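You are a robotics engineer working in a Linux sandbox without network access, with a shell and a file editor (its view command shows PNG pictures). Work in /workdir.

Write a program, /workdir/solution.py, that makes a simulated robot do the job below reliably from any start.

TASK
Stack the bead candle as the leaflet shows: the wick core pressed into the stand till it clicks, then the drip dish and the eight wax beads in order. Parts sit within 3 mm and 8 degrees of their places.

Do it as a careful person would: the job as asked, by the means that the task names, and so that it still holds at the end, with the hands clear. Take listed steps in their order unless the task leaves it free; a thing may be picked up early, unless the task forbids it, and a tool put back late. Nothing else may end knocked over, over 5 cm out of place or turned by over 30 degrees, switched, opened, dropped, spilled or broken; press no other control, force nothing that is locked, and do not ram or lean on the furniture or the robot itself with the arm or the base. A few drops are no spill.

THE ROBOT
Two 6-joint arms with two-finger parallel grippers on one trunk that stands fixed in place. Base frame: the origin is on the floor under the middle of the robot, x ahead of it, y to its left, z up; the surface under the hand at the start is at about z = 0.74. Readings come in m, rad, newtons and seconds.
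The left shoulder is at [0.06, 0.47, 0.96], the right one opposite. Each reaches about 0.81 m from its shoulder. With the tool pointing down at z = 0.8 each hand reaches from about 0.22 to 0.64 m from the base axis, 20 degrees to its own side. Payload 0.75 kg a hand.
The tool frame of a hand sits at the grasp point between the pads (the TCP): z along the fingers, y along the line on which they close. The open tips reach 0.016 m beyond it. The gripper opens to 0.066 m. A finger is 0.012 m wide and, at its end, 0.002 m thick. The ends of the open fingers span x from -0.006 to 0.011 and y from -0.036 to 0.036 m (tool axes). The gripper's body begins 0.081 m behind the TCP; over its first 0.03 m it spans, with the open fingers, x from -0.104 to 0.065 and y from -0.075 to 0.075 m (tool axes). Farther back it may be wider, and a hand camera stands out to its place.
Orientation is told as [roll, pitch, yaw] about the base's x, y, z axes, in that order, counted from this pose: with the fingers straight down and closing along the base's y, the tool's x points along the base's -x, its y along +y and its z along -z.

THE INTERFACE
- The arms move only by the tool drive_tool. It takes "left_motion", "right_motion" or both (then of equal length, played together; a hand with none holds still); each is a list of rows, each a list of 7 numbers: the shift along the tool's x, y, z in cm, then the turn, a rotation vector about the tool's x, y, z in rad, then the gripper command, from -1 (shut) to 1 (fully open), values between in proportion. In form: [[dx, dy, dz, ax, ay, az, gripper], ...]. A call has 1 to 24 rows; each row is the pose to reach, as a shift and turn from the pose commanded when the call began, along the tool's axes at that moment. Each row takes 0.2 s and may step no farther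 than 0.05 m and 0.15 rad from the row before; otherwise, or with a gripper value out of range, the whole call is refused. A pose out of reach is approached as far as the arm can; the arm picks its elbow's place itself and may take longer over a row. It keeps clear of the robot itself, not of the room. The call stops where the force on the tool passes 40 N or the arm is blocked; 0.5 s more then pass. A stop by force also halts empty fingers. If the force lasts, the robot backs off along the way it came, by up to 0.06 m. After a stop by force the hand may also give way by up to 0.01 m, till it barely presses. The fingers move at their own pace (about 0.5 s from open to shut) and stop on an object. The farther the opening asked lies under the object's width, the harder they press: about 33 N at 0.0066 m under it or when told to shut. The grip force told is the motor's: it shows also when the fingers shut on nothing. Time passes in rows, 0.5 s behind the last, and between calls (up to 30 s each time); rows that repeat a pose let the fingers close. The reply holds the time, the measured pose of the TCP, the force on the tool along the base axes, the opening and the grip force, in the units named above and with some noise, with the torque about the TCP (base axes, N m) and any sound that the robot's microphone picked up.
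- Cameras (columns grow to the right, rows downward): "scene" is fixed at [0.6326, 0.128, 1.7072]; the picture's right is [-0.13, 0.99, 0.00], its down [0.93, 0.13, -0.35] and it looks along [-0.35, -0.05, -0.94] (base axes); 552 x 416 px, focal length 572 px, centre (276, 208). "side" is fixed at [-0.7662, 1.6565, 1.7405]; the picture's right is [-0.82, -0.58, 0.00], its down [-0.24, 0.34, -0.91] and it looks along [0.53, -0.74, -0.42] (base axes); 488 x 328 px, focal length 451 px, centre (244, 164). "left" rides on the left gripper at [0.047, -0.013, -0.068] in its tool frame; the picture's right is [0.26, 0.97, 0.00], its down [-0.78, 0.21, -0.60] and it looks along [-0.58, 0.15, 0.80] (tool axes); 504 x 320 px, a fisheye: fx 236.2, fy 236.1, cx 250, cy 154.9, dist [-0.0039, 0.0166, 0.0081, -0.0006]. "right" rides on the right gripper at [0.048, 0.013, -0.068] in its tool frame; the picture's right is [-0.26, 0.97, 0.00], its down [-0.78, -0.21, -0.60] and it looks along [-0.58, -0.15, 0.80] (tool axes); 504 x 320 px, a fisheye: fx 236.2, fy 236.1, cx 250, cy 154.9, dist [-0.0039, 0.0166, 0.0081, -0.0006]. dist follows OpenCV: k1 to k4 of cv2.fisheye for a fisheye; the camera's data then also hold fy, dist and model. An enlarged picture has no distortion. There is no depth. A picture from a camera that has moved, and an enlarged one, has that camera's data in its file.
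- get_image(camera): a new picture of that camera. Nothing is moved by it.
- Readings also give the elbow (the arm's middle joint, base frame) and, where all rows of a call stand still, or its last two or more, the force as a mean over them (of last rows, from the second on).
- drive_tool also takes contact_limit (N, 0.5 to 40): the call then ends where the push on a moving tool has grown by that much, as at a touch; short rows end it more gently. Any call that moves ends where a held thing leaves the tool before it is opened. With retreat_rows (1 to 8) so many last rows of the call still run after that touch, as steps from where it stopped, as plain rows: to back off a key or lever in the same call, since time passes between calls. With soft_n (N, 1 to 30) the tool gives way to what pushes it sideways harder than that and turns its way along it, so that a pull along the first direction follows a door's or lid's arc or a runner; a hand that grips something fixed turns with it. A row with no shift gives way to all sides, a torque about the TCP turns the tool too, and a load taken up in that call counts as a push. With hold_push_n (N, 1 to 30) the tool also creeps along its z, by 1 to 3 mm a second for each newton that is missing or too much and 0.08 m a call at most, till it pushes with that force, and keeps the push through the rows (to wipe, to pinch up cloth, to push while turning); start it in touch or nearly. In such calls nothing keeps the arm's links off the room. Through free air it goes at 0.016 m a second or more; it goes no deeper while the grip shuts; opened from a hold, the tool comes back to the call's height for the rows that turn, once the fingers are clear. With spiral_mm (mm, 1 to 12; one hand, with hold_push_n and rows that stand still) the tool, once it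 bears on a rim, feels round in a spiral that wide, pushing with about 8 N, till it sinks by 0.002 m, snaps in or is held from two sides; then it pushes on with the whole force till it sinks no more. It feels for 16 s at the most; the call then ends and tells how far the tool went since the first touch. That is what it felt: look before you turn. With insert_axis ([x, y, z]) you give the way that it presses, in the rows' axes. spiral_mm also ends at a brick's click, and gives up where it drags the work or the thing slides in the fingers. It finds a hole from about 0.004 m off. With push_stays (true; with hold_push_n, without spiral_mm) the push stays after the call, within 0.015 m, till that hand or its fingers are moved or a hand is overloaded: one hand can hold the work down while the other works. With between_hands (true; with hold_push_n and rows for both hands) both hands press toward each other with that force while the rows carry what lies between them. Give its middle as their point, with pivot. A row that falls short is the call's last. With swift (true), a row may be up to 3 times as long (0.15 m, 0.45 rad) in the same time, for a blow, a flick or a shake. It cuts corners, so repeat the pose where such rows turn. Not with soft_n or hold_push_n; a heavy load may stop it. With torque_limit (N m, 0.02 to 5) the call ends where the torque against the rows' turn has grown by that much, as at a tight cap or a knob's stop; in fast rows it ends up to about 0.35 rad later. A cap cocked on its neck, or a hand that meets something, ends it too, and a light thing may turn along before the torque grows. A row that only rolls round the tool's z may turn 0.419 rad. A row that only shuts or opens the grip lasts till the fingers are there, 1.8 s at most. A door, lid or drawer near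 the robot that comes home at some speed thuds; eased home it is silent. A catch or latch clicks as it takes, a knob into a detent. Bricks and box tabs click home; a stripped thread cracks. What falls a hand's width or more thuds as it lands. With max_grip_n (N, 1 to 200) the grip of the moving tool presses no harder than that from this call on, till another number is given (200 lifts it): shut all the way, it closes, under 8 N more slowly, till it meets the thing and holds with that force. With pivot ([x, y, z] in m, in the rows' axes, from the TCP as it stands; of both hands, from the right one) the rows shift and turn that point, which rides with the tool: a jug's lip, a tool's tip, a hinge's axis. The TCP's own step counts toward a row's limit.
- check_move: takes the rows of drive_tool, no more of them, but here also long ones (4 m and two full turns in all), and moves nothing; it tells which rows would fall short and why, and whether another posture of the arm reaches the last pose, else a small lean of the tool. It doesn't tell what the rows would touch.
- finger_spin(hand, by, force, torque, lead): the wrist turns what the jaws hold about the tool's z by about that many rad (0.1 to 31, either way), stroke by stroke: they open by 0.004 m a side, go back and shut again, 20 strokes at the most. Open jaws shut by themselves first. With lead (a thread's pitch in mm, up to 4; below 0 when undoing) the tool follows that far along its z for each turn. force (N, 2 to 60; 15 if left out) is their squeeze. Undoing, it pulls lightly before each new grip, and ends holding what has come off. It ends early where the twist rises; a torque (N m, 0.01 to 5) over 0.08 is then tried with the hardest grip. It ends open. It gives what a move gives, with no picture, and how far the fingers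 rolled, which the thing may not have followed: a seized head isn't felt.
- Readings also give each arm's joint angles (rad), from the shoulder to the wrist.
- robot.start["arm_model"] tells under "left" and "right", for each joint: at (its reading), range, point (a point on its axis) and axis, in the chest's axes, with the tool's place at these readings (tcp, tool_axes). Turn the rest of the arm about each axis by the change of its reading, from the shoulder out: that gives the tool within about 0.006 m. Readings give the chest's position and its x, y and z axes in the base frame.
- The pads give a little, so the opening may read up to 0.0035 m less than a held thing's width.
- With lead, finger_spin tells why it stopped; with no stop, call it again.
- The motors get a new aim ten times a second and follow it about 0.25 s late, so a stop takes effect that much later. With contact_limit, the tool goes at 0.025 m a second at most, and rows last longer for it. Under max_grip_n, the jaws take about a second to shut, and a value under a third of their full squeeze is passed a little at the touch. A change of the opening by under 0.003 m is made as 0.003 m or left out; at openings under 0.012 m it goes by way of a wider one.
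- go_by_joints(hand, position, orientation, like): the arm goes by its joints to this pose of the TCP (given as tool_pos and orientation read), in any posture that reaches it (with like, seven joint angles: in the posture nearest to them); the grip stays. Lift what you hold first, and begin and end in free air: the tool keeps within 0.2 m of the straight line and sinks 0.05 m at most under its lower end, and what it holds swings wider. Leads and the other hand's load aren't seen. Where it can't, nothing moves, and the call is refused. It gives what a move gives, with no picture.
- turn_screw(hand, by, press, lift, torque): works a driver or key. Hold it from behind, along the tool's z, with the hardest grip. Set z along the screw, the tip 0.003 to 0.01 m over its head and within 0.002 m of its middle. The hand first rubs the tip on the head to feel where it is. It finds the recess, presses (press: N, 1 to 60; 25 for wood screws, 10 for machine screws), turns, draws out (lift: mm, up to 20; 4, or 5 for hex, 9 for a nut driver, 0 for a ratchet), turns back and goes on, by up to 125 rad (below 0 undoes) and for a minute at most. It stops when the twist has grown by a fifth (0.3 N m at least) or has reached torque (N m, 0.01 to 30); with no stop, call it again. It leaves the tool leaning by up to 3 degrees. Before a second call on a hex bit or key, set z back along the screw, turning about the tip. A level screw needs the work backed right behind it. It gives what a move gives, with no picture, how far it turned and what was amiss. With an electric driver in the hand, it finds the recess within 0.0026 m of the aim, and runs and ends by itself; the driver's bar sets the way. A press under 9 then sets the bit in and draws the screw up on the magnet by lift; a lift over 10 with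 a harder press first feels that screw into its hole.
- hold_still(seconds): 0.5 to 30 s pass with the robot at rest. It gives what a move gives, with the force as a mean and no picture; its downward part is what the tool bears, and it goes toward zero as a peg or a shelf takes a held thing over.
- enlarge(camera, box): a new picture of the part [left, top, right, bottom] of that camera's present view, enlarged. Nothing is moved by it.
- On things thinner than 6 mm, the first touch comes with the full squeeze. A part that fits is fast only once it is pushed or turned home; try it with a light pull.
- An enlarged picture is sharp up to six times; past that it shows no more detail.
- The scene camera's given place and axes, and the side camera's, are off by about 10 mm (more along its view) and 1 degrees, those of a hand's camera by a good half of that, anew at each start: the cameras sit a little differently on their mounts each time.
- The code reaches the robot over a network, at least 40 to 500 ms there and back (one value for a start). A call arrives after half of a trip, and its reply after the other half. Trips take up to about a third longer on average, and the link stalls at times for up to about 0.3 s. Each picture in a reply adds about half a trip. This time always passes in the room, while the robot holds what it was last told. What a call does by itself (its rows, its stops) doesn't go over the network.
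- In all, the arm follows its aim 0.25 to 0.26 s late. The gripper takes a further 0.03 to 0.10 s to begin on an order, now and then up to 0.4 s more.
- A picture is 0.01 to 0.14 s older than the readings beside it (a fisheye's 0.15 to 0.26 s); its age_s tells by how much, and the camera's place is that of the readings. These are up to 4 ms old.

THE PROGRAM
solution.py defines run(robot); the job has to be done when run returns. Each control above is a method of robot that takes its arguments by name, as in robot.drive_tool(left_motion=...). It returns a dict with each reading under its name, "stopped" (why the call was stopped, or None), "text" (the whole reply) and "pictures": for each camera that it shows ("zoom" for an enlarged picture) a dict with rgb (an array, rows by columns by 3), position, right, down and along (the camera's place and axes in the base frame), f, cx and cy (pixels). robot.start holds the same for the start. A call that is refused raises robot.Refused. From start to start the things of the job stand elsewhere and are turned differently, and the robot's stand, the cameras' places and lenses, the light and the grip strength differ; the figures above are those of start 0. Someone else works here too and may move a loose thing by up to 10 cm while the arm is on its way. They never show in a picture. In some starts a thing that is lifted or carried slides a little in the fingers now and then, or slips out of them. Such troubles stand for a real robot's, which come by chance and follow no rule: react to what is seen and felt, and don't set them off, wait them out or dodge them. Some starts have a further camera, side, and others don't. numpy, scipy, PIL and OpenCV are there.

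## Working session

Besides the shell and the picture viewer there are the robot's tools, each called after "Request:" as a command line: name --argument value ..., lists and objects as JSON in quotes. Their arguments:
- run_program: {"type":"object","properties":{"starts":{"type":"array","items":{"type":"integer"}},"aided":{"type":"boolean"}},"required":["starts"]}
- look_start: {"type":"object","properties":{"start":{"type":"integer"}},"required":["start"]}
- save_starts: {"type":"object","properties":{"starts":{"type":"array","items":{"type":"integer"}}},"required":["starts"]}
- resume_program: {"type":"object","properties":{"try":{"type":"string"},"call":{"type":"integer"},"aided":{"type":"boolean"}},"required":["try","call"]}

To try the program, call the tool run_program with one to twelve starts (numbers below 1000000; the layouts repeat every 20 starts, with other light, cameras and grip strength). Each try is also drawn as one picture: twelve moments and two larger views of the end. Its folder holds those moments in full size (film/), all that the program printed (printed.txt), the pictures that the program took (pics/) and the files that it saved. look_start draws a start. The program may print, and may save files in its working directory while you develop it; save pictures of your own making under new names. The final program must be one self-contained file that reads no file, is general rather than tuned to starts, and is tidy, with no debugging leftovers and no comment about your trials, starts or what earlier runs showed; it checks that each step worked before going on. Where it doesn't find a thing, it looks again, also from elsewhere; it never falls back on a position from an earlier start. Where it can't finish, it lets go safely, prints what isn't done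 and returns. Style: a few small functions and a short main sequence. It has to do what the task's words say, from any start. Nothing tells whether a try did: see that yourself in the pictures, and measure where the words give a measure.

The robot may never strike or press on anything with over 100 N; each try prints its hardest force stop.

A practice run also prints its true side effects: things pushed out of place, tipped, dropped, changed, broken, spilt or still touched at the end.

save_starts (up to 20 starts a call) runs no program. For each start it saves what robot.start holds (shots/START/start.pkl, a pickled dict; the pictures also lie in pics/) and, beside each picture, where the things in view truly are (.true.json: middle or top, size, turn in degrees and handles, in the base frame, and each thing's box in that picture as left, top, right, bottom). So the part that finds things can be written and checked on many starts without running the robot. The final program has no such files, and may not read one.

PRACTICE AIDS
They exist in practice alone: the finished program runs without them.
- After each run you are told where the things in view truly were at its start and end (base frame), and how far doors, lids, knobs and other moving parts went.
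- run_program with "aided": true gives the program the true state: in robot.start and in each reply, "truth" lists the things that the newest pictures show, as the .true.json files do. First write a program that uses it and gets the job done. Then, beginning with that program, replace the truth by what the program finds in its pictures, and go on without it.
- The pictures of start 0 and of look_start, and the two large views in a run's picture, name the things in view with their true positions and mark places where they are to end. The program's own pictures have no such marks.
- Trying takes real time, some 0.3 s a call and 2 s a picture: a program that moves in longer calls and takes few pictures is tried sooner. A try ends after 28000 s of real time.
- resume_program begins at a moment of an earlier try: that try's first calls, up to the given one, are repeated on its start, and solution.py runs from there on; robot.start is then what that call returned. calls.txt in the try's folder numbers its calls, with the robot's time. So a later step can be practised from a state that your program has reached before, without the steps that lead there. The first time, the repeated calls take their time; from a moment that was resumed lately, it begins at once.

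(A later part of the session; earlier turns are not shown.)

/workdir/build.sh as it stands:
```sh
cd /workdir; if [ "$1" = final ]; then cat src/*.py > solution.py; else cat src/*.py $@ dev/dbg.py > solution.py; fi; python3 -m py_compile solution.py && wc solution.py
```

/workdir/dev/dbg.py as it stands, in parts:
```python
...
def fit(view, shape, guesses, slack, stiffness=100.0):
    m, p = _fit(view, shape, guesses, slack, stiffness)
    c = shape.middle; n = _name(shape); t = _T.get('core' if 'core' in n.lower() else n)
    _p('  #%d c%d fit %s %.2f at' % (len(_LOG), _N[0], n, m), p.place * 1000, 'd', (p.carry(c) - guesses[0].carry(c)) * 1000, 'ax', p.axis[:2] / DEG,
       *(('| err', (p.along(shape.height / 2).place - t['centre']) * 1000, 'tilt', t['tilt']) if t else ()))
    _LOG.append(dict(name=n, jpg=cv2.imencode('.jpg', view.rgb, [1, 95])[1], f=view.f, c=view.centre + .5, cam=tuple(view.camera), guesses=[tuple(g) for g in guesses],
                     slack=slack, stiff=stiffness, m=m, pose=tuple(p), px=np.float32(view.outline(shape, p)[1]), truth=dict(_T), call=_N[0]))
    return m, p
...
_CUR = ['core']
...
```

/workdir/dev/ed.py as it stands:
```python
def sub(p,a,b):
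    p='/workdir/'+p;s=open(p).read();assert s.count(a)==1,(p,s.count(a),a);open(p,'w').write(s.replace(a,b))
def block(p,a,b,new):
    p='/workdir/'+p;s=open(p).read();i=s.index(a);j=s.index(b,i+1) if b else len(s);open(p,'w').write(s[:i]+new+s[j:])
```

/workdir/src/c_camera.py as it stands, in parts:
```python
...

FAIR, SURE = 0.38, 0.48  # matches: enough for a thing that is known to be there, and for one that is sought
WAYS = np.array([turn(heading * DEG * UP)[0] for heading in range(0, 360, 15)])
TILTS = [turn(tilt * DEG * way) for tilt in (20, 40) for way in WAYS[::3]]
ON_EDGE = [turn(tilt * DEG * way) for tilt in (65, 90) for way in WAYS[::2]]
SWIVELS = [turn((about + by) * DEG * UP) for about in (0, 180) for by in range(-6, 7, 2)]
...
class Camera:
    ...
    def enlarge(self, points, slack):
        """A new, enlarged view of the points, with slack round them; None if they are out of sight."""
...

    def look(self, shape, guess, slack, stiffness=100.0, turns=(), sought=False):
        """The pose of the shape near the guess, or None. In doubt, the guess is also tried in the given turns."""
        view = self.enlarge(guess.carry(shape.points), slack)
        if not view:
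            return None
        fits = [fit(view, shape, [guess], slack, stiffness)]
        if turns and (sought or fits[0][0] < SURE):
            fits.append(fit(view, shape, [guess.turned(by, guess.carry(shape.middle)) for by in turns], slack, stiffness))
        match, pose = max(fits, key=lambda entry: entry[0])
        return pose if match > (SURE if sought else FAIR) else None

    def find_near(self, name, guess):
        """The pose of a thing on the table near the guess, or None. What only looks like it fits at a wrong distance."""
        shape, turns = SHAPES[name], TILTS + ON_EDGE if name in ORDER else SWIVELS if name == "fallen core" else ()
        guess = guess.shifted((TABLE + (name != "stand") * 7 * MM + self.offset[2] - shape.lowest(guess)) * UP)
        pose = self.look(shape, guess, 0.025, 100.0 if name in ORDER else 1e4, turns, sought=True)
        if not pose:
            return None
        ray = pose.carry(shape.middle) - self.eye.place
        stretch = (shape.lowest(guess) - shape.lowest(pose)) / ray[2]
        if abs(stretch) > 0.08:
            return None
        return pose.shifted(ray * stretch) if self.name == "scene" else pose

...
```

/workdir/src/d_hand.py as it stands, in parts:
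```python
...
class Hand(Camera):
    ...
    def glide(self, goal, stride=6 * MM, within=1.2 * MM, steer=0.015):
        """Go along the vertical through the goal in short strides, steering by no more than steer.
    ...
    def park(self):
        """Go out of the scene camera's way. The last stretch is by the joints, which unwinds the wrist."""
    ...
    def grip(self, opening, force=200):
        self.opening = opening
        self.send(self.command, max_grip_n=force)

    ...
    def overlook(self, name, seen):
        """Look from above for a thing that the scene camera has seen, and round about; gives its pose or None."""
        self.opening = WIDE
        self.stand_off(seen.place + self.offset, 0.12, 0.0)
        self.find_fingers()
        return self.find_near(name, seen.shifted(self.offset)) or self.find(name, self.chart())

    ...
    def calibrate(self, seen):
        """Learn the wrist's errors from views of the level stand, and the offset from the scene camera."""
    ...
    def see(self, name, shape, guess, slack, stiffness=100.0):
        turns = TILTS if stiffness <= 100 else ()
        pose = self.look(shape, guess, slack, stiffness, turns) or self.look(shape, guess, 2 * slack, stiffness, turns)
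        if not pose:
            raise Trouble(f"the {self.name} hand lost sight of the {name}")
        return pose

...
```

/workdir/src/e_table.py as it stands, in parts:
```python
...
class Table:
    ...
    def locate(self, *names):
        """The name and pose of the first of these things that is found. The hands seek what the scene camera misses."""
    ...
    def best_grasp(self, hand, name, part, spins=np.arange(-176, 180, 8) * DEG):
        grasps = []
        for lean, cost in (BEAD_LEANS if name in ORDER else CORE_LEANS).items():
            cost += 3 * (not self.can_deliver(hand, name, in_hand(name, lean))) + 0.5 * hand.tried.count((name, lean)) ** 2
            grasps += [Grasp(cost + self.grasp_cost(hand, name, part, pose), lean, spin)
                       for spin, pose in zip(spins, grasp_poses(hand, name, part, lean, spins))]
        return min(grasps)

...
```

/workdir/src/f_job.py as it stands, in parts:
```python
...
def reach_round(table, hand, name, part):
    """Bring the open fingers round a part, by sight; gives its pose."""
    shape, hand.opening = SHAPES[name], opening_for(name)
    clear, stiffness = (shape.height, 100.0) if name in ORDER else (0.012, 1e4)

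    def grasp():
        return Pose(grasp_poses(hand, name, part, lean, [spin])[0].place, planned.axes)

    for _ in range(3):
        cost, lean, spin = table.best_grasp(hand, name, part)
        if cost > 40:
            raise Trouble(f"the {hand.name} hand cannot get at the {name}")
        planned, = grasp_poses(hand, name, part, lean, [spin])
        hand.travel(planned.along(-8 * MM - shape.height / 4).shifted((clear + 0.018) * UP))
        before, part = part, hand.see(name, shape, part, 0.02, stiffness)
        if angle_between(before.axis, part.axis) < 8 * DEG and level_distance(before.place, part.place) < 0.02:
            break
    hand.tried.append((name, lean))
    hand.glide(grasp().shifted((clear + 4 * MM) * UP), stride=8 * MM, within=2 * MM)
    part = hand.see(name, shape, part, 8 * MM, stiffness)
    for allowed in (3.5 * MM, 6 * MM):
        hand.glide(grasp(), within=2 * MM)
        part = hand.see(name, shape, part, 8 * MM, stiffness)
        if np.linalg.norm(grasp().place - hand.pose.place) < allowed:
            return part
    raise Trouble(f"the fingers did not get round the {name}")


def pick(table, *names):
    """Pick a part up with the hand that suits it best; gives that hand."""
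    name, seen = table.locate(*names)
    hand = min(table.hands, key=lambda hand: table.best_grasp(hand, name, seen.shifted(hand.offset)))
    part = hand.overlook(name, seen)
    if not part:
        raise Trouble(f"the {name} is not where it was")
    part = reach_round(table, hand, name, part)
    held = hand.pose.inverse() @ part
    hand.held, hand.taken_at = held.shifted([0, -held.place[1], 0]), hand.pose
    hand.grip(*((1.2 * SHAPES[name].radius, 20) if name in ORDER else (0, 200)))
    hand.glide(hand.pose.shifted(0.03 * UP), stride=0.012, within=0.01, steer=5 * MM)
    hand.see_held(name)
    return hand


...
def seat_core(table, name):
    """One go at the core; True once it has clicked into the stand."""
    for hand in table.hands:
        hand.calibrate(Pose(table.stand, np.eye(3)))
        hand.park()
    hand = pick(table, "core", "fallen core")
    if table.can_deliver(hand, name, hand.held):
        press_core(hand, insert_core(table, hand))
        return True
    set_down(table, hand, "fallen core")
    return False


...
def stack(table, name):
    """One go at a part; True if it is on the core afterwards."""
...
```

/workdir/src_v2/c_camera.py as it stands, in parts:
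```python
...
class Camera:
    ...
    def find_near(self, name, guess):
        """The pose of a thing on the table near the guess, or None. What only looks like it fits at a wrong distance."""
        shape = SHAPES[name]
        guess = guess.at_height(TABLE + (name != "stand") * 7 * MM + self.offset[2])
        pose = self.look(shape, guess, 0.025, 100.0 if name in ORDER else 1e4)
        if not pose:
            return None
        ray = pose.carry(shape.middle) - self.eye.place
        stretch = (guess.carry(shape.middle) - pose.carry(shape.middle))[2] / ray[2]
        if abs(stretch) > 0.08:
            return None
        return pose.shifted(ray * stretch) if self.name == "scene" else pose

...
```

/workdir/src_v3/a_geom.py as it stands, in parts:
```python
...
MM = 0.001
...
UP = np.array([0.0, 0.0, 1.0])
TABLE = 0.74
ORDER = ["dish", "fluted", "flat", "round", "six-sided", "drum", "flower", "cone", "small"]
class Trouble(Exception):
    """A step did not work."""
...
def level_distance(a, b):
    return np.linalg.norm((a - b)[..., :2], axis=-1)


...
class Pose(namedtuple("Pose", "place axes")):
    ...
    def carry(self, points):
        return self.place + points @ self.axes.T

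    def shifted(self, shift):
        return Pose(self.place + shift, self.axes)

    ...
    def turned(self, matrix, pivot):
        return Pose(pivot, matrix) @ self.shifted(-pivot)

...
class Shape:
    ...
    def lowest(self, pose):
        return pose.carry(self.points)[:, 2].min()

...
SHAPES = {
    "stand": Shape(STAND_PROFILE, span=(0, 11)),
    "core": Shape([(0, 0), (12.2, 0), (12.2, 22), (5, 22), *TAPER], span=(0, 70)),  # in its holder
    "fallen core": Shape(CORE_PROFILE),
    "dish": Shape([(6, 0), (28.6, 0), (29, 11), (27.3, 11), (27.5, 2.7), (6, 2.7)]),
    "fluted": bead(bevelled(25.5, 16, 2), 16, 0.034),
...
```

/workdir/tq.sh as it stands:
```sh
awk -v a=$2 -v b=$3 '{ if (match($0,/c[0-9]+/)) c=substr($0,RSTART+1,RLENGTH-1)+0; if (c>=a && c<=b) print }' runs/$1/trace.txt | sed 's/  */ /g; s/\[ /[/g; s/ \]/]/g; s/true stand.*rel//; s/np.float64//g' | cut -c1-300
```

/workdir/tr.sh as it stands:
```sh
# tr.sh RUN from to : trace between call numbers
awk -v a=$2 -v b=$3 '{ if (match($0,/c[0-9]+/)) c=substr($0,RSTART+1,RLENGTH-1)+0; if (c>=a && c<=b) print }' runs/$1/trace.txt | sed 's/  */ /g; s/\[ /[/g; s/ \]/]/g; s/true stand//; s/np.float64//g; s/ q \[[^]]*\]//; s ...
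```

Request:
run_program --starts '[11,24,27,61,62,65,66,72]' --aided true

```text
start 11: the program ran to its end; ended at 239 s after 200 calls; force stops 0; side effects: none; picture: runs/015_start11/film.png
truly, at the start (base frame, m): iron candle stand middle [0.336, 0.102, 0.757], turned -87.0 degrees; drip dish middle [0.305, -0.09, 0.754], turned 90.0 degrees; fluted wax bead middle [0.388, 0.238, 0.757], turned 86.0 degrees; flat wax bead middle [0.315, 0.426, 0.754], turned -101.0 degrees; round wax bead middle [0.379, -0.267, 0.753], turned 16.0 degrees; six-sided wax bead middle [0.284, 0.357, 0.756], turned 94.0 degrees; drum wax bead middle [0.41, -0.135, 0.756], turned -171.0 degrees; flower wax bead middle [0.313, 0.221, 0.754], turned -49.0 degrees; cone wax bead middle [0.273, -0.024, 0.758], turned 169.0 degrees; small wax bead middle [0.41, 0.432, 0.753], turned 159.0 degrees; wick core middle [0.39, -0.21, 0.825], turned 90.0 degrees; bead candle leaflet middle [0.595, 0.129, 0.873], turned -88.0 degrees; bead board middle [0.349, 0.317, 0.744], turned -94.0 degrees; core board middle [0.345, -0.135, 0.755], turned -90.0 degrees
truly, at the end (base frame, m): iron candle stand middle [0.336, 0.102, 0.757], turned -87.0 degrees; drip dish middle [0.307, -0.09, 0.754], turned 90.0 degrees; fluted wax bead middle [0.388, 0.238, 0.757], turned 86.0 degrees; flat wax bead middle [0.315, 0.426, 0.754], turned -101.0 degrees; round wax bead middle [0.38, -0.269, 0.751], turned 18.0 degrees; six-sided wax bead middle [0.284, 0.357, 0.756], turned 94.0 degrees; drum wax bead middle [0.412, -0.135, 0.756], turned -171.0 degrees; flower wax bead middle [0.313, 0.221, 0.754], turned -49.0 degrees; cone wax bead middle [0.274, -0.024, 0.758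], turned 169.0 degrees; small wax bead middle [0.41, 0.432, 0.753], turned 159.0 degrees; wick core middle [0.336, 0.102, 0.832], turned 177.0 degrees; bead board middle [0.349, 0.317, 0.744], turned -94.0 degrees; teal t-shirt middle [0.523, 0.634, 0.79], its own corners (two of the hem, then the upper outer ends) [[0.623, 0.591, 0.746], [0.59, 0.609, 0.745], [0.62, 0.674, 0.775], [0.62, 0.659, 0.748]], the middle of its top edge [0.465, 0.656, 0.822], 12% lying open; folded teal t-shirt middle [0.579, -0.479, 0.769], turned -89.0 degrees; washing basket middle [0.52, 0.64, 0.782], turned -90.0 degrees; folded teal t-shirt middle [0.596, -0.474, 0.749], turned -91.0 degrees
c69 Trouble: test drop
c201 enough
c201 end, 347 s

start 24: the program ran to its end; ended at 198 s after 176 calls; force stops 0; side effects: none; picture: runs/015_start24/film.png
truly, at the start (base frame, m): iron candle stand middle [0.349, 0.123, 0.757], turned -84.0 degrees; drip dish middle [0.326, -0.076, 0.754], turned -31.0 degrees; fluted wax bead middle [0.444, 0.25, 0.757], turned 39.0 degrees; flat wax bead middle [0.332, 0.246, 0.754], turned 178.0 degrees; round wax bead middle [0.297, -0.2, 0.755], turned -123.0 degrees; six-sided wax bead middle [0.36, 0.373, 0.756], turned -99.0 degrees; drum wax bead middle [0.463, -0.007, 0.756], turned 124.0 degrees; flower wax bead middle [0.4, 0.456, 0.754], turned -143.0 degrees; cone wax bead middle [0.309, 0.023, 0.758], turned 162.0 degrees; small wax bead middle [0.37, 0.311, 0.755], turned -64.0 degrees; wick core middle [0.44, -0.16, 0.825], turned 90.0 degrees; core board middle [0.395, -0.085, 0.755], turned -90.0 degrees; bead board middle [0.395, 0.355, 0.744], turned -90.0 degrees; bead candle leaflet middle [0.637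, 0.163, 0.873], turned -83.0 degrees
truly, at the end (base frame, m): iron candle stand middle [0.349, 0.123, 0.757], turned -84.0 degrees; drip dish middle [0.327, -0.077, 0.754], turned -31.0 degrees; fluted wax bead middle [0.444, 0.25, 0.757], turned 39.0 degrees; flat wax bead middle [0.332, 0.246, 0.754], turned 178.0 degrees; round wax bead middle [0.298, -0.199, 0.755], turned -118.0 degrees; six-sided wax bead middle [0.36, 0.373, 0.756], turned -99.0 degrees; drum wax bead middle [0.464, -0.008, 0.756], turned 124.0 degrees; flower wax bead middle [0.4, 0.456, 0.754], turned -143.0 degrees; cone wax bead middle [0.31, 0.022, 0.758], turned 162.0 degrees; small wax bead middle [0.37, 0.311, 0.755], turned -64.0 degrees; wick core middle [0.349, 0.123, 0.832], turned 108.0 degrees; bead board middle [0.395, 0.355, 0.744], turned -90.0 degrees; teal t-shirt middle [0.573, 0.684, 0.79], its own corners (two of the hem, then the upper outer ends) [[0.673, 0.641, 0.746], [0.64, 0.659, 0.745], [0.67, 0.724, 0.775], [0.67, 0.709, 0.748]], the middle of its top edge [0.515, 0.706, 0.822], 12% lying open
c63 Trouble: test drop
c177 enough
c177 end, 289 s

start 27: the program ran to its end; ended at 439 s after 366 calls; force stops 0; side effects: none; picture: runs/015_start27/film.png
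truly, at the start (base frame, m): iron candle stand middle [0.482, 0.093, 0.757], turned -16.0 degrees; drip dish middle [0.376, -0.032, 0.754], turned 26.0 degrees; fluted wax bead middle [0.47, 0.227, 0.757], turned 88.0 degrees; flat wax bead middle [0.432, 0.422, 0.753], turned 25.0 degrees; round wax bead middle [0.367, -0.164, 0.76], turned 43.0 degrees; six-sided wax bead middle [0.387, 0.351, 0.756], turned 88.0 degrees; drum wax bead middle [0.44, -0.109, 0.756], turned -168.0 degrees; flower wax bead middle [0.351, 0.264, 0.754], turned -33.0 degrees; cone wax bead middle [0.449, -0.046, 0.758], turned 100.0 degrees; small wax bead middle [0.444, 0.288, 0.755], turned -141.0 degrees; wick core middle [0.471, -0.191, 0.825], turned 100.0 degrees; bead board middle [0.427, 0.304, 0.744], turned -92.0 degrees; core board middle [0.414, -0.125, 0.755], turned -80.0 degrees; bead candle leaflet middle [0.69, 0.1, 0.873], turned -98.0 degrees
truly, at the end (base frame, m): iron candle stand middle [0.482, 0.093, 0.757], turned -16.0 degrees; drip dish middle [0.376, -0.032, 0.754], turned 26.0 degrees; fluted wax bead middle [0.47, 0.227, 0.757], turned 88.0 degrees; flat wax bead middle [0.432, 0.422, 0.753], turned 25.0 degrees; round wax bead middle [0.366, -0.164, 0.76], turned 43.0 degrees; six-sided wax bead middle [0.387, 0.351, 0.756], turned 88.0 degrees; drum wax bead middle [0.439, -0.11, 0.756], turned -168.0 degrees; flower wax bead middle [0.351, 0.264, 0.754], turned -33.0 degrees; cone wax bead middle [0.448, -0.046, 0.758], turned 100.0 degrees; small wax bead middle [0.444, 0.288, 0.755], turned -141.0 degrees; wick core middle [0.482, 0.093, 0.832], turned -21.0 degrees; bead board middle [0.427, 0.304, 0.744], turned -92.0 degrees
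c62 Trouble: test drop
c138 Trouble: the fingers did not get round the fallen core
c201 Trouble: the fingers did not get round the fallen core
c264 Trouble: the fingers did not get round the fallen core
c367 enough
c367 end, 583 s

start 61: the program ran to its end; ended at 338 s after 271 calls; force stops 0; side effects: none; picture: runs/015_start61/film.png
truly, at the start (base frame, m): iron candle stand middle [0.495, 0.105, 0.757], turned 82.0 degrees; drip dish middle [0.428, -0.056, 0.754], turned 92.0 degrees; fluted wax bead middle [0.365, 0.196, 0.756], turned -4.0 degrees; flat wax bead middle [0.471, 0.41, 0.754], turned -69.0 degrees; round wax bead middle [0.522, -0.257, 0.755], turned 166.0 degrees; six-sided wax bead middle [0.395, 0.385, 0.756], turned 161.0 degrees; drum wax bead middle [0.364, -0.157, 0.756], turned -1.0 degrees; flower wax bead middle [0.483, 0.278, 0.754], turned 141.0 degrees; cone wax bead middle [0.351, -0.012, 0.755], turned -38.0 degrees; small wax bead middle [0.41, 0.319, 0.755], turned 34.0 degrees; wick core middle [0.485, -0.206, 0.825], turned 93.0 degrees; core board middle [0.436, -0.133, 0.755], turned -87.0 degrees; bead board middle [0.461, 0.303, 0.744], turned -91.0 degrees; bead candle leaflet middle [0.693, 0.06, 0.873], turned -83.0 degrees; folded teal t-shirt middle [0.679, -0.479, 0.769], turned -89.0 degrees; folded teal t-shirt middle [0.696, -0.474, 0.749], turned -91.0 degrees
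truly, at the end (base frame, m): iron candle stand middle [0.496, 0.105, 0.757], turned 82.0 degrees; drip dish middle [0.428, -0.057, 0.754], turned 92.0 degrees; fluted wax bead middle [0.365, 0.196, 0.756], turned -4.0 degrees; flat wax bead middle [0.471, 0.41, 0.754], turned -69.0 degrees; round wax bead middle [0.522, -0.257, 0.755], turned 167.0 degrees; six-sided wax bead middle [0.395, 0.385, 0.756], turned 161.0 degrees; drum wax bead middle [0.363, -0.157, 0.756], turned -1.0 degrees; flower wax bead middle [0.483, 0.278, 0.754], turned 141.0 degrees; cone wax bead middle [0.352, -0.012, 0.755], turned -38.0 degrees; small wax bead middle [0.41, 0.319, 0.755], turned 34.0 degrees; wick core middle [0.496, 0.105, 0.832], turned -23.0 degrees; bead board middle [0.461, 0.303, 0.744], turned -91.0 degrees
c65 Trouble: test drop
c272 enough
c272 end, 468 s

start 62: the program ran to its end; ended at 637 s after 556 calls; force stops 0; side effects: none; picture: runs/015_start62/film.png
truly, at the start (base frame, m): iron candle stand middle [0.461, 0.034, 0.757], turned -5.0 degrees; drip dish middle [0.361, -0.094, 0.754], turned 179.0 degrees; fluted wax bead middle [0.495, 0.199, 0.757], turned -112.0 degrees; flat wax bead middle [0.461, 0.378, 0.754], turned 173.0 degrees; round wax bead middle [0.398, -0.299, 0.76], turned 89.0 degrees; six-sided wax bead middle [0.371, 0.344, 0.756], turned 20.0 degrees; drum wax bead middle [0.473, -0.193, 0.756], turned -134.0 degrees; flower wax bead middle [0.384, 0.238, 0.754], turned -28.0 degrees; cone wax bead middle [0.491, -0.122, 0.758], turned 89.0 degrees; small wax bead middle [0.415, 0.134, 0.752], turned -104.0 degrees; wick core middle [0.487, -0.269, 0.825], turned 89.0 degrees; core board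 middle [0.443, -0.193, 0.755], turned -91.0 degrees; bead board middle [0.452, 0.261, 0.744], turned -82.0 degrees; folded teal t-shirt middle [0.679, -0.529, 0.769], turned -89.0 degrees; folded teal t-shirt middle [0.696, -0.524, 0.749], turned -91.0 degrees
truly, at the end (base frame, m): iron candle stand middle [0.461, 0.034, 0.757], turned -5.0 degrees; drip dish middle [0.361, -0.096, 0.754], turned 177.0 degrees; fluted wax bead middle [0.495, 0.199, 0.757], turned -112.0 degrees; flat wax bead middle [0.461, 0.378, 0.754], turned 173.0 degrees; round wax bead middle [0.389, -0.302, 0.76], turned 86.0 degrees; six-sided wax bead middle [0.371, 0.344, 0.756], turned 20.0 degrees; drum wax bead middle [0.468, -0.199, 0.756], turned -136.0 degrees; flower wax bead middle [0.384, 0.238, 0.754], turned -28.0 degrees; cone wax bead middle [0.49, -0.129, 0.758], turned 87.0 degrees; small wax bead middle [0.415, 0.134, 0.752], turned -104.0 degrees; wick core middle [0.381, -0.406, 0.745], turned 55.0 degrees; bead board middle [0.452, 0.261, 0.744], turned -82.0 degrees; core board middle [0.438, -0.199, 0.755], turned -93.0 degrees; teal t-shirt middle [0.623, 0.584, 0.79], its own corners (two of the hem, then the upper outer ends) [[0.723, 0.541, 0.746], [0.69, 0.559, 0.745], [0.72, 0.624, 0.775], [0.72, 0.609, 0.748]], the middle of its top edge [0.565, 0.606, 0.822], 12% lying open
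c68 Trouble: test drop
c233 Trouble: the fingers did not get round the fallen core
c297 Trouble: the fingers did not get round the fallen core
c360 Trouble: the fingers did not get round the fallen core
c423 Trouble: the fingers did not get round the fallen core
c488 Trouble: the fingers did not get round the fallen core
c553 Trouble: the fingers did not get round the fallen core
c553 Not done: core, dish, fluted, flat, round, six-sided, drum, flower, cone, small
c556 end, 875 s

start 65: the program ran to its end; ended at 214 s after 187 calls; force stops 0; side effects: none; picture: runs/015_start65/film.png
truly, at the start (base frame, m): iron candle stand middle [0.416, 0.174, 0.757], turned -149.0 degrees; drip dish middle [0.357, -0.009, 0.754], turned -44.0 degrees; fluted wax bead middle [0.45, 0.319, 0.757], turned 85.0 degrees; flat wax bead middle [0.417, 0.522, 0.752], turned 34.0 degrees; round wax bead middle [0.32, -0.189, 0.751], turned 172.0 degrees; six-sided wax bead middle [0.335, 0.526, 0.754], turned -68.0 degrees; drum wax bead middle [0.443, -0.04, 0.756], turned 90.0 degrees; flower wax bead middle [0.34, 0.394, 0.754], turned -154.0 degrees; cone wax bead middle [0.437, 0.053, 0.758], turned -97.0 degrees; small wax bead middle [0.453, 0.372, 0.755], turned 177.0 degrees; wick core middle [0.44, -0.11, 0.825], turned 90.0 degrees; core board middle [0.395, -0.035, 0.755], turned -90.0 degrees; bead board middle [0.412, 0.399, 0.744], turned -95.0 degrees; bead candle leaflet middle [0.642, 0.144, 0.873], turned -94.0 degrees; folded teal t-shirt middle [0.629, -0.379, 0.769], turned -89.0 degrees
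truly, at the end (base frame, m): iron candle stand middle [0.416, 0.174, 0.757], turned -149.0 degrees; drip dish middle [0.357, -0.009, 0.754], turned -44.0 degrees; fluted wax bead middle [0.45, 0.319, 0.757], turned 85.0 degrees; flat wax bead middle [0.417, 0.522, 0.752], turned 34.0 degrees; round wax bead middle [0.32, -0.189, 0.751], turned 172.0 degrees; six-sided wax bead middle [0.335, 0.526, 0.754], turned -68.0 degrees; drum wax bead middle [0.443, -0.04, 0.756], turned 90.0 degrees; flower wax bead middle [0.34, 0.394, 0.754], turned -154.0 degrees; cone wax bead middle [0.437, 0.053, 0.758], turned -97.0 degrees; small wax bead middle [0.453, 0.372, 0.755], turned 177.0 degrees; wick core middle [0.416, 0.174, 0.832], turned -174.0 degrees; bead board middle [0.412, 0.399, 0.744], turned -95.0 degrees
c66 Trouble: test drop
c188 enough
c188 end, 319 s

start 66: the program ran to its end; ended at 654 s after 552 calls; force stops 0; side effects: none; picture: runs/015_start66/film.png
truly, at the start (base frame, m): iron candle stand middle [0.479, 0.052, 0.757], turned -78.0 degrees; drip dish middle [0.479, -0.159, 0.754], turned 90.0 degrees; fluted wax bead middle [0.555, 0.231, 0.757], turned 96.0 degrees; flat wax bead middle [0.558, 0.376, 0.752], turned 106.0 degrees; round wax bead middle [0.431, -0.302, 0.76], turned -171.0 degrees; six-sided wax bead middle [0.423, 0.268, 0.756], turned 176.0 degrees; drum wax bead middle [0.396, -0.078, 0.756], turned 95.0 degrees; flower wax bead middle [0.4, 0.185, 0.752], turned -3.0 degrees; cone wax bead middle [0.47, -0.077, 0.758], turned 18.0 degrees; small wax bead middle [0.462, 0.161, 0.755], turned -178.0 degrees; wick core middle [0.503, -0.259, 0.825], turned 95.0 degrees; core board middle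 [0.452, -0.188, 0.755], turned -85.0 degrees; bead board middle [0.495, 0.255, 0.744], turned -90.0 degrees
truly, at the end (base frame, m): iron candle stand middle [0.479, 0.052, 0.757], turned -78.0 degrees; drip dish middle [0.479, -0.16, 0.754], turned 90.0 degrees; fluted wax bead middle [0.555, 0.231, 0.757], turned 96.0 degrees; flat wax bead middle [0.558, 0.376, 0.752], turned 106.0 degrees; round wax bead middle [0.431, -0.302, 0.76], turned -171.0 degrees; six-sided wax bead middle [0.423, 0.268, 0.756], turned 176.0 degrees; drum wax bead middle [0.396, -0.078, 0.756], turned 95.0 degrees; flower wax bead middle [0.4, 0.185, 0.752], turned -3.0 degrees; cone wax bead middle [0.47, -0.077, 0.758], turned 18.0 degrees; small wax bead middle [0.462, 0.161, 0.755], turned -178.0 degrees; wick core middle [0.635, -0.099, 0.745], turned 177.0 degrees; bead board middle [0.495, 0.255, 0.744], turned -90.0 degrees; core board middle [0.452, -0.188, 0.755], turned -86.0 degrees
c68 Trouble: test drop
c193 Trouble: the left arm fell short
c256 Trouble: the fingers did not get round the fallen core
c318 Trouble: the fingers did not get round the fallen core
c381 Trouble: the fingers did not get round the fallen core
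c436 Trouble: the right arm fell short
c488 Trouble: the right arm fell short
c549 Trouble: the fingers did not get round the fallen core
c549 Not done: core, dish, fluted, flat, round, six-sided, drum, flower, cone, small
c552 end, 866 s

start 72: the program ran to its end; ended at 473 s after 388 calls; force stops 0; side effects: none; picture: runs/015_start72/film.png
truly, at the start (base frame, m): iron candle stand middle [0.339, 0.006, 0.757], turned -16.0 degrees; drip dish middle [0.313, -0.166, 0.754], turned 107.0 degrees; fluted wax bead middle [0.405, 0.135, 0.757], turned 10.0 degrees; flat wax bead middle [0.426, 0.284, 0.754], turned 91.0 degrees; round wax bead middle [0.375, -0.294, 0.76], turned 114.0 degrees; six-sided wax bead middle [0.335, 0.275, 0.756], turned 68.0 degrees; drum wax bead middle [0.435, -0.245, 0.756], turned 90.0 degrees; flower wax bead middle [0.307, 0.155, 0.754], turned -130.0 degrees; cone wax bead middle [0.407, -0.108, 0.754], turned -120.0 degrees; small wax bead middle [0.43, 0.21, 0.755], turned 91.0 degrees; wick core middle [0.431, -0.315, 0.825], turned 90.0 degrees; core board middle [0.387, -0.239, 0.755], turned -90.0 degrees; bead board middle [0.382, 0.207, 0.744], turned -89.0 degrees; folded teal t-shirt middle [0.629, -0.579, 0.769], turned -89.0 degrees; folded teal t-shirt middle [0.646, -0.574, 0.749], turned -91.0 degrees; bead candle leaflet middle [0.635, 0.053, 0.873], turned -85.0 degrees
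truly, at the end (base frame, m): iron candle stand middle [0.339, 0.006, 0.757], turned -16.0 degrees; drip dish middle [0.313, -0.166, 0.754], turned 107.0 degrees; fluted wax bead middle [0.405, 0.135, 0.757], turned 10.0 degrees; flat wax bead middle [0.426, 0.284, 0.754], turned 91.0 degrees; round wax bead middle [0.375, -0.294, 0.76], turned 114.0 degrees; six-sided wax bead middle [0.335, 0.275, 0.756], turned 68.0 degrees; drum wax bead middle [0.435, -0.244, 0.756], turned 90.0 degrees; flower wax bead middle [0.307, 0.155, 0.754], turned -130.0 degrees; cone wax bead middle [0.407, -0.108, 0.754], turned -120.0 degrees; small wax bead middle [0.43, 0.21, 0.755], turned 91.0 degrees; wick core middle [0.403, -0.192, 0.754], turned -17.0 degrees; core board middle [0.387, -0.239, 0.755], turned -90.0 degrees; teal t-shirt middle [0.573, 0.534, 0.79], its own corners (two of the hem, then the upper outer ends) [[0.673, 0.491, 0.746], [0.64, 0.509, 0.745], [0.67, 0.574, 0.775], [0.67, 0.559, 0.748]], the middle of its top edge [0.515, 0.556, 0.822], 12% lying open; bead board middle [0.382, 0.207, 0.744], turned -89.0 degrees; washing basket middle [0.57, 0.54, 0.782], turned -90.0 degrees
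c62 Trouble: test drop
c124 Trouble: the core is not where it was
c167 Trouble: the core is not where it was
c211 Trouble: the core is not where it was
c255 Trouble: the core is not where it was
c298 Trouble: the core is not where it was
c341 Trouble: the core is not where it was
c385 Trouble: the core is not where it was
c385 Not done: core, dish, fluted, flat, round, six-sided, drum, flower, cone, small
c388 end, 627 s
```

```bash
cd /workdir && sh tq.sh 015_start62 205 233 | grep -v "fit core" | sed 's/ q \[[^]]*\]//' | cut -c1-170; echo; sh tr.sh 015_start72 100 112 | grep -v "^ c"; echo;  sh tr.sh 015_start66 95 260 | grep -E "fit fallen|Grasp|glide|!c|held|set_down|Trouble" | cut -c1-170
```

```text
 #52 c207 fit fallen core 0.71 at [455. -467.1 725.8] d [-1. -13.1 -25.7] ax [-46.7 33.2] | err [12. -17.1 -18.7] tilt 90
 #53 c207 fit fallen core 0.76 at [341.8 -376.2 747.7] d [11.7 -10.4 -2.8] ax [47.1 -32.6] | err [23.3 -13.4 4.2] tilt 90
== best_grasp fallen core left c207 t385
 -> Grasp(cost=inf, lean=-90, spin=(-3.07177948351002))
== best_grasp fallen core right c207 t385
 -> Grasp(cost=(1.0957953914484997), lean=58, spin=(-0.9773843811168246))
== overlook fallen core right c207 t385
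 c208 r [194.7 -389.6 958.6] lag [-0.5 -1. 0.1 -0.2] att [0. 0. -0.] F [0.6 0.2 2.5] w 65.7 
 #54 c210 fit fallen core 0.75 at [304.3 -356.8 741.4] d [7.7 -0.2 -6.6] ax [47.7 -31.7] | err [-13.4 7.1 -3.2] tilt 90
 #55 c210 fit fallen core 0.75 at [304.3 -356.8 741.4] d [7.7 -0.2 -6.6] ax [47.7 -31.7] | err [-13.4 7.1 -3.2] tilt 90
== best_grasp fallen core right c210 t390
 -> Grasp(cost=(1.0289327296266713), lean=58, spin=(-0.9773843811168246))
 c211 r [351.1 -390.3 957.3] lag [1.3 -0.5 -5.7 -3.] att [-24.5 -14.6 33.2] F [-2.1 -0.1 -0.2] w 31.6 
 c212 r [355.6 -390.6 812.] lag [0.9 1.7 -2. -2.1] att [-24.5 -14.6 33.2] F [1.4 -0.2 0.3] w 31.6 
 #56 c214 fit fallen core 0.74 at [304.1 -352.9 742.1] d [-0.4 3.8 3.1] ax [47.7 -31.7] | err [-13.7 11. -0.2] tilt 90
 c215 r [331. -374.9 798.2] lag [-1.4 1.8 -9.6 -6.7] att [-23.1 -15.9 35.6] F [3.1 -0.2 -1.8] w 31.6 
 c216 r [335.5 -373. 793.6] lag [-1. 1.1 -4.8 -3.9] att [-22. -16. 35.5] F [1.2 -0.4 0.1] w 31.6 
 c217 r [335.1 -372.9 788.4] lag [-0.3 -0.1 -0.7 -1.] att [-22.7 -16. 35.4] F [-0.3 0. 0.4] w 31.6 
 c218 r [331.1 -373.4 779.1] lag [0.1 -1.4 -2.4 -2.8] att [-23.5 -16. 35.4] F [-0.3 1.3 2.2] w 31.6 
 c219 r [331.8 -373.5 770.9] lag [0.8 -2.4 -2.9 -4.1] att [-23.1 -16.1 35.3] F [-2. 0.1 1.2] w 31.6 
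 c220 r [334.4 -373. 762.2] lag [0.8 -1.9 -3.5 -4.1] att [-22.7 -16.1 35.2] F [-1.4 0.1 2.4] w 31.6 
 c221 r [334.5 -373.1 756.8] lag [0.9 -1.4 -2.5 -4.1] att [-22.7 -16.1 35.2] F [-1.3 -0.9 1.7] w 31.6 
 glide True off [0.4 -0.3 0.9]
 #57 c223 fit fallen core 0.73 at [303.5 -353.1 738.8] d [-0.4 0.3 -1.4] ax [47.8 -31.4] | err [-14.1 11.2 -1.6] tilt 90
 c224 r [335.5 -373.4 750.3] lag [0.6 -0.9 -2.1 -2.4] att [-22.8 -16.2 35.1] F [-0.4 -0.1 1.7] w 31.6 
 c225 r [335.3 -373.5 744.6] lag [0.3 -0.9 -0.9 -0.5] att [-23.2 -16.2 35.1] F [-0.9 1. 5.7] w 31.5 
 c226 r [335.7 -373.5 744.4] lag [-1.2 0.5 4.8 -0.2] att [-23.7 -16.2 35.] F [-0.2 -2.3 20.5] w 31.6 
 c227 r [335.6 -373.5 744.8] lag [-1. -0. -8.7 -4.] att [-22.8 -16.2 35.1] F [1.8 -0.3 1.4] w 31.5 
 glide False off [1.9 -0.6 7.2]
 #58 c229 fit fallen core 0.69 at [303. -352.6 737.5] d [-0.5 0.6 -0.2] ax [47.8 -31.3] | err [-14.6 11.9 -1.8] tilt 90
 c230 r [335.6 -373.4 744.6] lag [-3.5 0.8 -2.7 -3.2] att [-22.8 -16.3 35.1] F [2.4 -1.1 10.3] w 31.9 
 c231 r [335.3 -373.6 744.8] lag [-0.9 -0.7 -8.4 -3.5] att [-22.8 -16.2 35.1] F [1.4 0.8 -1.7] w 31.5 
 glide False off [2. -1.3 8.]
 #59 c233 fit fallen core 0.68 at [302.8 -352.7 737.1] d [-0.3 -0.1 0.1] ax [47.8 -31.2] | err [-14.8 11.8 -1.7] tilt 90
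>>> Trouble: the fingers did not get round the fallen core
== survey c233 t420

 #19 c100 fit stand 0.73 at [343.7 -6.6 739.6] d [-3.8 -0.5 4.6] ax [0.2 -0.] | err [4.8 -12.6 -0.4] tilt 0
 #20 c103 fit STAND 0.69 at [344.4 -6.4 738.8] d [0.6 0.1 -0.8] ax [0.1 -0.2]
 #21 c106 fit STAND 0.69 at [347.1 -7.3 733.8] d [2.6 0.6 -4.6] ax [-0. 0.4]
 errors [0. -3. 0.4] offset [3.1 11.6 -5.3]
== pick core fallen core c109 t192
 #22 c110 fit core 0.71 at [414. -128.4 751.3] d [22.3 11.8 4.3] ax [0.5 0.3] | err [11.7 64. 73.3] tilt 90
== best_grasp core left c110 t193
 -> Grasp(cost=(0.5446158180741605), lean=47, spin=(0.0))
== best_grasp core right c110 t193
 -> Grasp(cost=(0.5450105278132655), lean=40, spin=(0.0))
== overlook core left c110 t193

 #27 c118 fit fallen core 0.15 at [679.7 166.2 739.9] d [-13.4 -10.8 -11.5] ax [-20.4 53.5] | err [17.6 336.2 -4.6] tilt 90
 #28 c118 fit fallen core 0.16 at [659.6 169.6 784.3] d [-30.2 -6.2 32.2] ax [-18. 54.4] | err [0.8 340.8 39.2] tilt 90
 #29 c119 fit fallen core 0.17 at [687.8 -151.7 713.8] d [35.5 -22. -37.8] ax [-28.8 49.5] | err [14.5 13. -30.8] tilt 90
 #30 c119 fit fallen core 0.17 at [671.6 -136.3 738.9] d [26.4 -3. -13.5] ax [-23.6 52.2] | err [5.3 32. -6.5] tilt 90
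 #31 c120 fit fallen core 0.15 at [606.6 -205.1 695.1] d [23. 5.7 -57.2] ax [24.4 51.8] | err [4. -37.3 -50.2] tilt 90
 #32 c120 fit fallen core 0.15 at [594.1 -176.5 758.5] d [4.1 36.9 6.7] ax [19.7 53.8] | err [-14.8 -6.1 13.7] tilt 90
 #33 c121 fit fallen core 0.58 at [714.9 -22.3 588.] d [61.9 -62.6 -164.9] ax [5.3 57.] | err [86.9 152.4 -157.9] tilt 90
 #34 c121 fit fallen core 0.53 at [724. 36.4 578.6] d [70.5 -3.9 -173.3] ax [4.9 57.1] | err [95.5 211.1 -166.3] tilt 90
 #40 c140 fit fallen core 0.17 at [420.9 -66. 741.6] d [16.3 -34.4 -2.1] ax [-0.7 0.1] | err [-215.1 33.1 72.6] tilt 90
 #41 c140 fit fallen core 0.17 at [420.1 -64.9 743.6] d [15.2 -32.8 -0.2] ax [-1. 0.5] | err [-216.2 34.8 74.5] tilt 90
 #42 c144 fit fallen core 0.17 at [657.8 164.2 745.7] d [-45.5 -8.4 -4.9] ax [-52.2 23.6] | err [-46.5 294.6 -1.2] tilt 90
 #43 c144 fit fallen core 0.15 at [656.8 164.5 747.7] d [-47.2 -9.9 -1.3] ax [-52.8 22.3] | err [-48.2 293.1 2.4] tilt 90
 #44 c146 fit fallen core 0.15 at [617.2 -140.4 796.3] d [-15. 16.3 49.5] ax [-36.4 44.3] | err [-66. 17.3 53.2] tilt 90
 #45 c146 fit fallen core 0.14 at [659.8 -173.4 751.5] d [35.7 -10.8 2.9] ax [-30.3 48.7] | err [-15.3 -9.9 6.6] tilt 90
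 #46 c148 fit fallen core 0.43 at [571.1 120.5 728.9] d [12.6 -19.6 -19.] ax [53.8 19.6] | err [7.6 245.5 -15.3] tilt 90
 #47 c148 fit fallen core 0.42 at [733.7 185. 752.9] d [30.6 -7.2 4.2] ax [-54. -19.3] | err [27.2 258.5 7.9] tilt 90
 #48 c150 fit fallen core 0.40 at [578.3 64.4 750.5] d [20.2 -0.4 4.7] ax [57.2 2.4] | err [19.2 166.6 8.4] tilt 90
 #49 c150 fit fallen core 0.41 at [690.2 65.1 730.7] d [-21.4 -5.3 -15.8] ax [-57.2 -1.8] | err [-20.8 161.7 -12.1] tilt 90
 #55 c172 fit fallen core 0.21 at [397.2 174.6 719.6] d [-4.6 -6.3 -24.2] ax [1.3 -0.6] | err [-236.1 272.8 50.5] tilt 90
 #56 c172 fit fallen core 0.21 at [397.3 174.5 719.3] d [-4.5 -6.4 -24.4] ax [1.3 -0.7] | err [-236. 272.6 50.3] tilt 90
 #57 c176 fit fallen core 0.51 at [620.1 106.4 764.5] d [-18. -24. 15.8] ax [5.9 57.] | err [-7. 281. 19.6] tilt 90
 #58 c176 fit fallen core 0.49 at [632.1 264.4 767.7] d [-22.3 -18.8 19.4] ax [-6.2 -57.] | err [-11.1 287.9 23.1] tilt 90
 -> Grasp(cost=(3.2371620929722185), lean=47, spin=(1.9547687622336491))
 -> Grasp(cost=inf, lean=-90, spin=(-3.07177948351002))
 #59 c182 fit fallen core 0.50 at [657. 75.5 726.5] d [36.7 -30.9 -22.7] ax [5.8 57.] | err [29.6 250.1 -18.9] tilt 90
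 #60 c182 fit fallen core 0.34 at [646.2 228.5 744.3] d [14.5 -31. -4.2] ax [-2.8 -57.2] | err [7.5 251.6 -0.5] tilt 90
 -> Grasp(cost=(11.762050631792638), lean=67, spin=(1.53588974175501))
 #61 c187 fit fallen core 0.62 at [667.3 61. 697.1] d [9.2 -14.4 -31.8] ax [4.9 57.] | err [38.8 235.7 -50.7] tilt 90
 !c193 drive_tool ['left hand out of reach, approached as far as the arm can: row 2 (row 2: joint 2 at its end (1 is at the shoulder); short by 0.005 m and 0.017 rad)']
>>> Trouble: the left arm fell short
 #73 c229 fit fallen core 0.79 at [641.1 -147.3 720.5] d [13.3 -9.5 -31.7] ax [3.2 57.2] | err [10.3 27.5 -24.7] tilt 90
 #74 c229 fit fallen core 0.79 at [641.6 -147.9 719.1] d [14.1 -10.1 -33.7] ax [3.4 57.2] | err [11.1 26.9 -26.7] tilt 90
 -> Grasp(cost=inf, lean=-90, spin=(-3.07177948351002))
 -> Grasp(cost=(10.633210979768025), lean=-90, spin=(-2.5132741228718345))
 #75 c232 fit fallen core 0.72 at [623.3 -178.6 740.3] d [2.3 -6.7 -7.3] ax [2.4 57.2] | err [-8.6 -3.6 -3.1] tilt 90
 #76 c232 fit fallen core 0.72 at [624.1 -178.3 738.7] d [4.2 -6.5 -10.7] ax [3.1 57.2] | err [-6.7 -3.5 -6.5] tilt 90
 -> Grasp(cost=(9.254006256326267), lean=90, spin=(0.6981317007977318))
 #77 c236 fit fallen core 0.80 at [626. -177.3 742.] d [3.3 1.3 0.8] ax [2.8 57.2] | err [-5.2 -2.4 -2.3] tilt 90
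 glide True off [0.8 -0.1 -0.1]
 #78 c245 fit fallen core 0.76 at [625.4 -177.3 744.5] d [-0.1 -0. 1.3] ax [3.2 57.2] | err [-5.4 -2.4 -1.] tilt 90
 glide False off [-0.1 -0.3 7.2]
 #79 c251 fit fallen core 0.76 at [625.2 -177.3 744.9] d [-0.2 -0.1 0.4] ax [3.2 57.2] | err [-5.6 -2.4 -0.6] tilt 90
 glide False off [-0.1 0.5 6.8]
 #80 c256 fit fallen core 0.76 at [625.2 -177.3 744.9] d [0.2 0. -0.1] ax [3.3 57.2] | err [-5.4 -2.4 -0.7] tilt 90
>>> Trouble: the fingers did not get round the fallen core
```

```bash
cd /workdir && python3 - <<'E'
import sys;sys.path[:0]=['dev']
from ed import *
J='src/f_job.py'
block(J,'    for allowed in (3.5','def pick(','''    for allowed in (3.5 * MM, 9 * MM):
        hand.glide(grasp(), within=2 * MM)
        part = hand.see(name, shape, part, 8 * MM, stiffness)
        if level_distance(grasp().place, hand.pose.place) < 4 * MM:
            if np.linalg.norm(grasp().place - hand.pose.place) < allowed:
                return part
            hand.grip(2 * shape.radius + 8 * MM)  # narrower fingers get further down
    raise Trouble(f"the fingers did not get round the {name}")


''')
block(J,'    name, seen = table.locate(*names)','    part = reach_round(','''    likeliest, seen = table.locate(*names)
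    hand = min(table.hands, key=lambda hand: table.best_grasp(hand, likeliest, seen.shifted(hand.offset)))
    for name in sorted(names, key=lambda name: name != likeliest):
        if part := hand.overlook(name, seen):
            break
    else:
        raise Trouble(f"the {likeliest} is not where it was")
''')
sub(J,'''    """Pick a part up with the hand that suits it best; gives that hand."""''','''    """Pick up a part, which may go by several names, with the hand that suits it best; gives that hand."""''')
sub(J,'''        hand.calibrate(Pose(table.stand, np.eye(3)))
        hand.park()
''','''        if not hand.offset.any():
            hand.calibrate(Pose(table.stand, np.eye(3)))
            hand.park()
''')
C='src/c_camera.py'
block(C,'    def look(self','    def find_near(','''    def look(self, shape, guess, slack, stiffness=100.0, turns=(), needed=FAIR):
        """The pose of the shape near the guess, or None. In doubt, the guess is also tried in the given turns."""
        view = self.enlarge(guess.carry(shape.points), slack)
        if not view:
            return None
        fits = [fit(view, shape, [guess], slack, stiffness)]
        if turns and (needed > FAIR or fits[0][0] < SURE):
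            fits.append(fit(view, shape, [guess.turned(by, guess.carry(shape.middle)) for by in turns], slack, stiffness))
        match, pose = max(fits, key=lambda entry: entry[0])
        return pose if match > needed else None

''')
block(C,'        shape, turns = SHAPES[name], TILTS','        if not pose:','''        shape = SHAPES[name]
        guess = guess.shifted((TABLE + (name != "stand") * 7 * MM + self.offset[2] - shape.lowest(guess)) * UP)
        if name in ORDER:
            pose = self.look(shape, guess, 0.025, 100.0, TILTS + ON_EDGE, SURE)
        elif name == "fallen core":
            pose = self.look(shape, guess, 0.025, 1e4, SWIVELS, STRICT)
        else:
            pose = self.look(shape, guess, 0.025, 1e4, (), SURE)
''')
sub(C,'FAIR, SURE = 0.38, 0.48  # matches: enough for a thing that is known to be there, and for one that is sought','''# Matches that are enough: for a thing known to be there, for one that is sought, and for a rod, which any edge resembles.
FAIR, SURE, STRICT = 0.38, 0.48, 0.65''')
E
grep -h "fit fallen" runs/015_start*/trace.txt | sed 's/\[ */[/g' | awk '{m=$6; i=index($0,"err ["); split(substr($0,i+5),e,/[] ]+/); ok=(e[1]^2+e[2]^2<1600 && e[3]^2<1600); print ok, m}' | sort | uniq -c | awk '{printf "%s/%s:%s ",$2,$3,$1}'; echo; for s in 11 24 27 61 65 62; do echo == $s; sh tr.sh 015_start$s 70 $([ $s = 62 ] && echo 200 || echo 600) | grep -E "overlook f|glide F|!c|held|set_down|Trouble|== push" | cut -c1-150; done
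```

```text
0/0.15:4 0/0.16:2 0/0.17:3 0/0.21:2 0/0.23:1 0/0.25:2 0/0.34:1 0/0.40:1 0/0.41:1 0/0.42:1 0/0.43:1 0/0.44:1 0/0.47:1 0/0.49:1 0/0.50:1 0/0.51:1 0/0.53:4 0/0.58:1 0/0.60:3 0/0.62:2 1/0.14:1 1/0.15:1 1/0.17:3 1/0.58:1 1/0.65:1 1/0.68:4 1/0.69:2 1/0.70:7 1/0.71:8 1/0.72:14 1/0.73:13 1/0.74:13 1/0.75:15 1/0.76:12 1/0.77:9 1/0.78:13 1/0.79:26 1/0.80:11 1/0.81:1 1/0.82:1 
== 11
== overlook fallen core left c119 t195
 glide False off [2.7 0.2 3.3]
 glide False off [3. -0.8 2.9]
 held: tips ahead 2.3 up 35.0 lean 56.3 side -0.7
 held: tips ahead -0.7 up 36.6 lean 56.3 side -0.4
 held: tips ahead -0.5 up 36.4 lean 56.5 side -0.4
== push left c176 t311
== push left c189 t329
 !c192 drive_tool ['heard: snap']
== 24
 glide False off [1. 1.2 43.5]
 held: tips ahead 4.6 up 34.7 lean 40.7 side 0.4
 held: tips ahead 5.9 up 33.4 lean 41.5 side 0.9
 held: tips ahead 5.7 up 33.5 lean 41.7 side 0.8
== push right c153 t250
== push right c162 t264
 !c168 drive_tool ['heard: snap']
== 27
== overlook fallen core right c110 t178
 glide False off [-1.4 2.9 11.4]
 glide False off [-3.3 2.2 9.7]
>>> Trouble: the fingers did not get round the fallen core
== overlook fallen core right c173 t278
 glide False off [-1.6 3.7 10.3]
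 glide False off [-2.3 3.1 9.9]
>>> Trouble: the fingers did not get round the fallen core
== overlook fallen core right c236 t375
 glide False off [-2.4 -0.9 6.7]
 glide False off [-3.1 -2.4 8.]
>>> Trouble: the fingers did not get round the fallen core
== overlook fallen core left c299 t471
 held: tips ahead 6.3 up 32.0 lean 56.6 side -0.7
 held: tips ahead 6.0 up 32.1 lean 56.7 side -0.8
== push left c344 t552
== push left c354 t565
 !c358 drive_tool ['heard: snap']
== 61
== overlook fallen core right c112 t184
 held: tips ahead 3.9 up 39.1 lean 90.4 side -0.2
== set_down fallen core right c141 t232
 glide False off [0.9 -1.1 13.3]
== overlook fallen core right c190 t343
 glide False off [-3.5 -1.8 3.6]
 glide False off [-0.9 -0.8 2.6]
 held: tips ahead 2.1 up 32.2 lean 59.1 side -0.5
 held: tips ahead 1.7 up 32.3 lean 59.1 side -0.2
== push right c244 t423
== push right c256 t442
 !c263 drive_tool ['heard: snap']
== 65
== overlook fallen core left c118 t197
 held: tips ahead 4.7 up 35.8 lean 68.9 side -0.5
 held: tips ahead 3.9 up 37.6 lean 69.1 side -0.5
== push left c165 t281
== push left c175 t299
 !c179 drive_tool ['heard: snap']
== 62
 glide False off [-17.1 -9.7 28.]
== overlook fallen core right c128 t232
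 held: tips ahead -4.0 up 44.9 lean -92.2 side -0.1
== set_down fallen core right c157 t272
```

```bash
cd /workdir && cat > dev/drop.py <<'E'


import inspect as _in, random as _rd, os as _os
_rd.seed(_os.urandom(8))
_DROP = {n: 1 for n in ['core'] + ORDER}
def _hook(n, kw):
    rows = kw.get('left_motion') or kw.get('right_motion')
    fs = [f.function for f in _in.stack(0)]
    if n == 'drive_tool' and _DROP.get(_CUR[0]) and len(rows) > 3 and ('thread' in fs or 'insert_core' in fs) and not {'glide', 'let_go', 'push'} & set(fs):
        if 'rise' in fs and _rd.random() < .5: return
        _DROP[_CUR[0]] -= 1
        k = _rd.randrange(1, min(len(rows), 18)); del rows[k:]
        rows += [rows[-1][:6] + [min(1, rows[-1][6] + .8)]] * 3 + [rows[-1]] * 3
        return True
E
sh build.sh dev/drop.py; rm -rf runs/00* runs/010* runs/013*/pics runs/011*/pics
```

```text
 1185  7147 58466 solution.py
```

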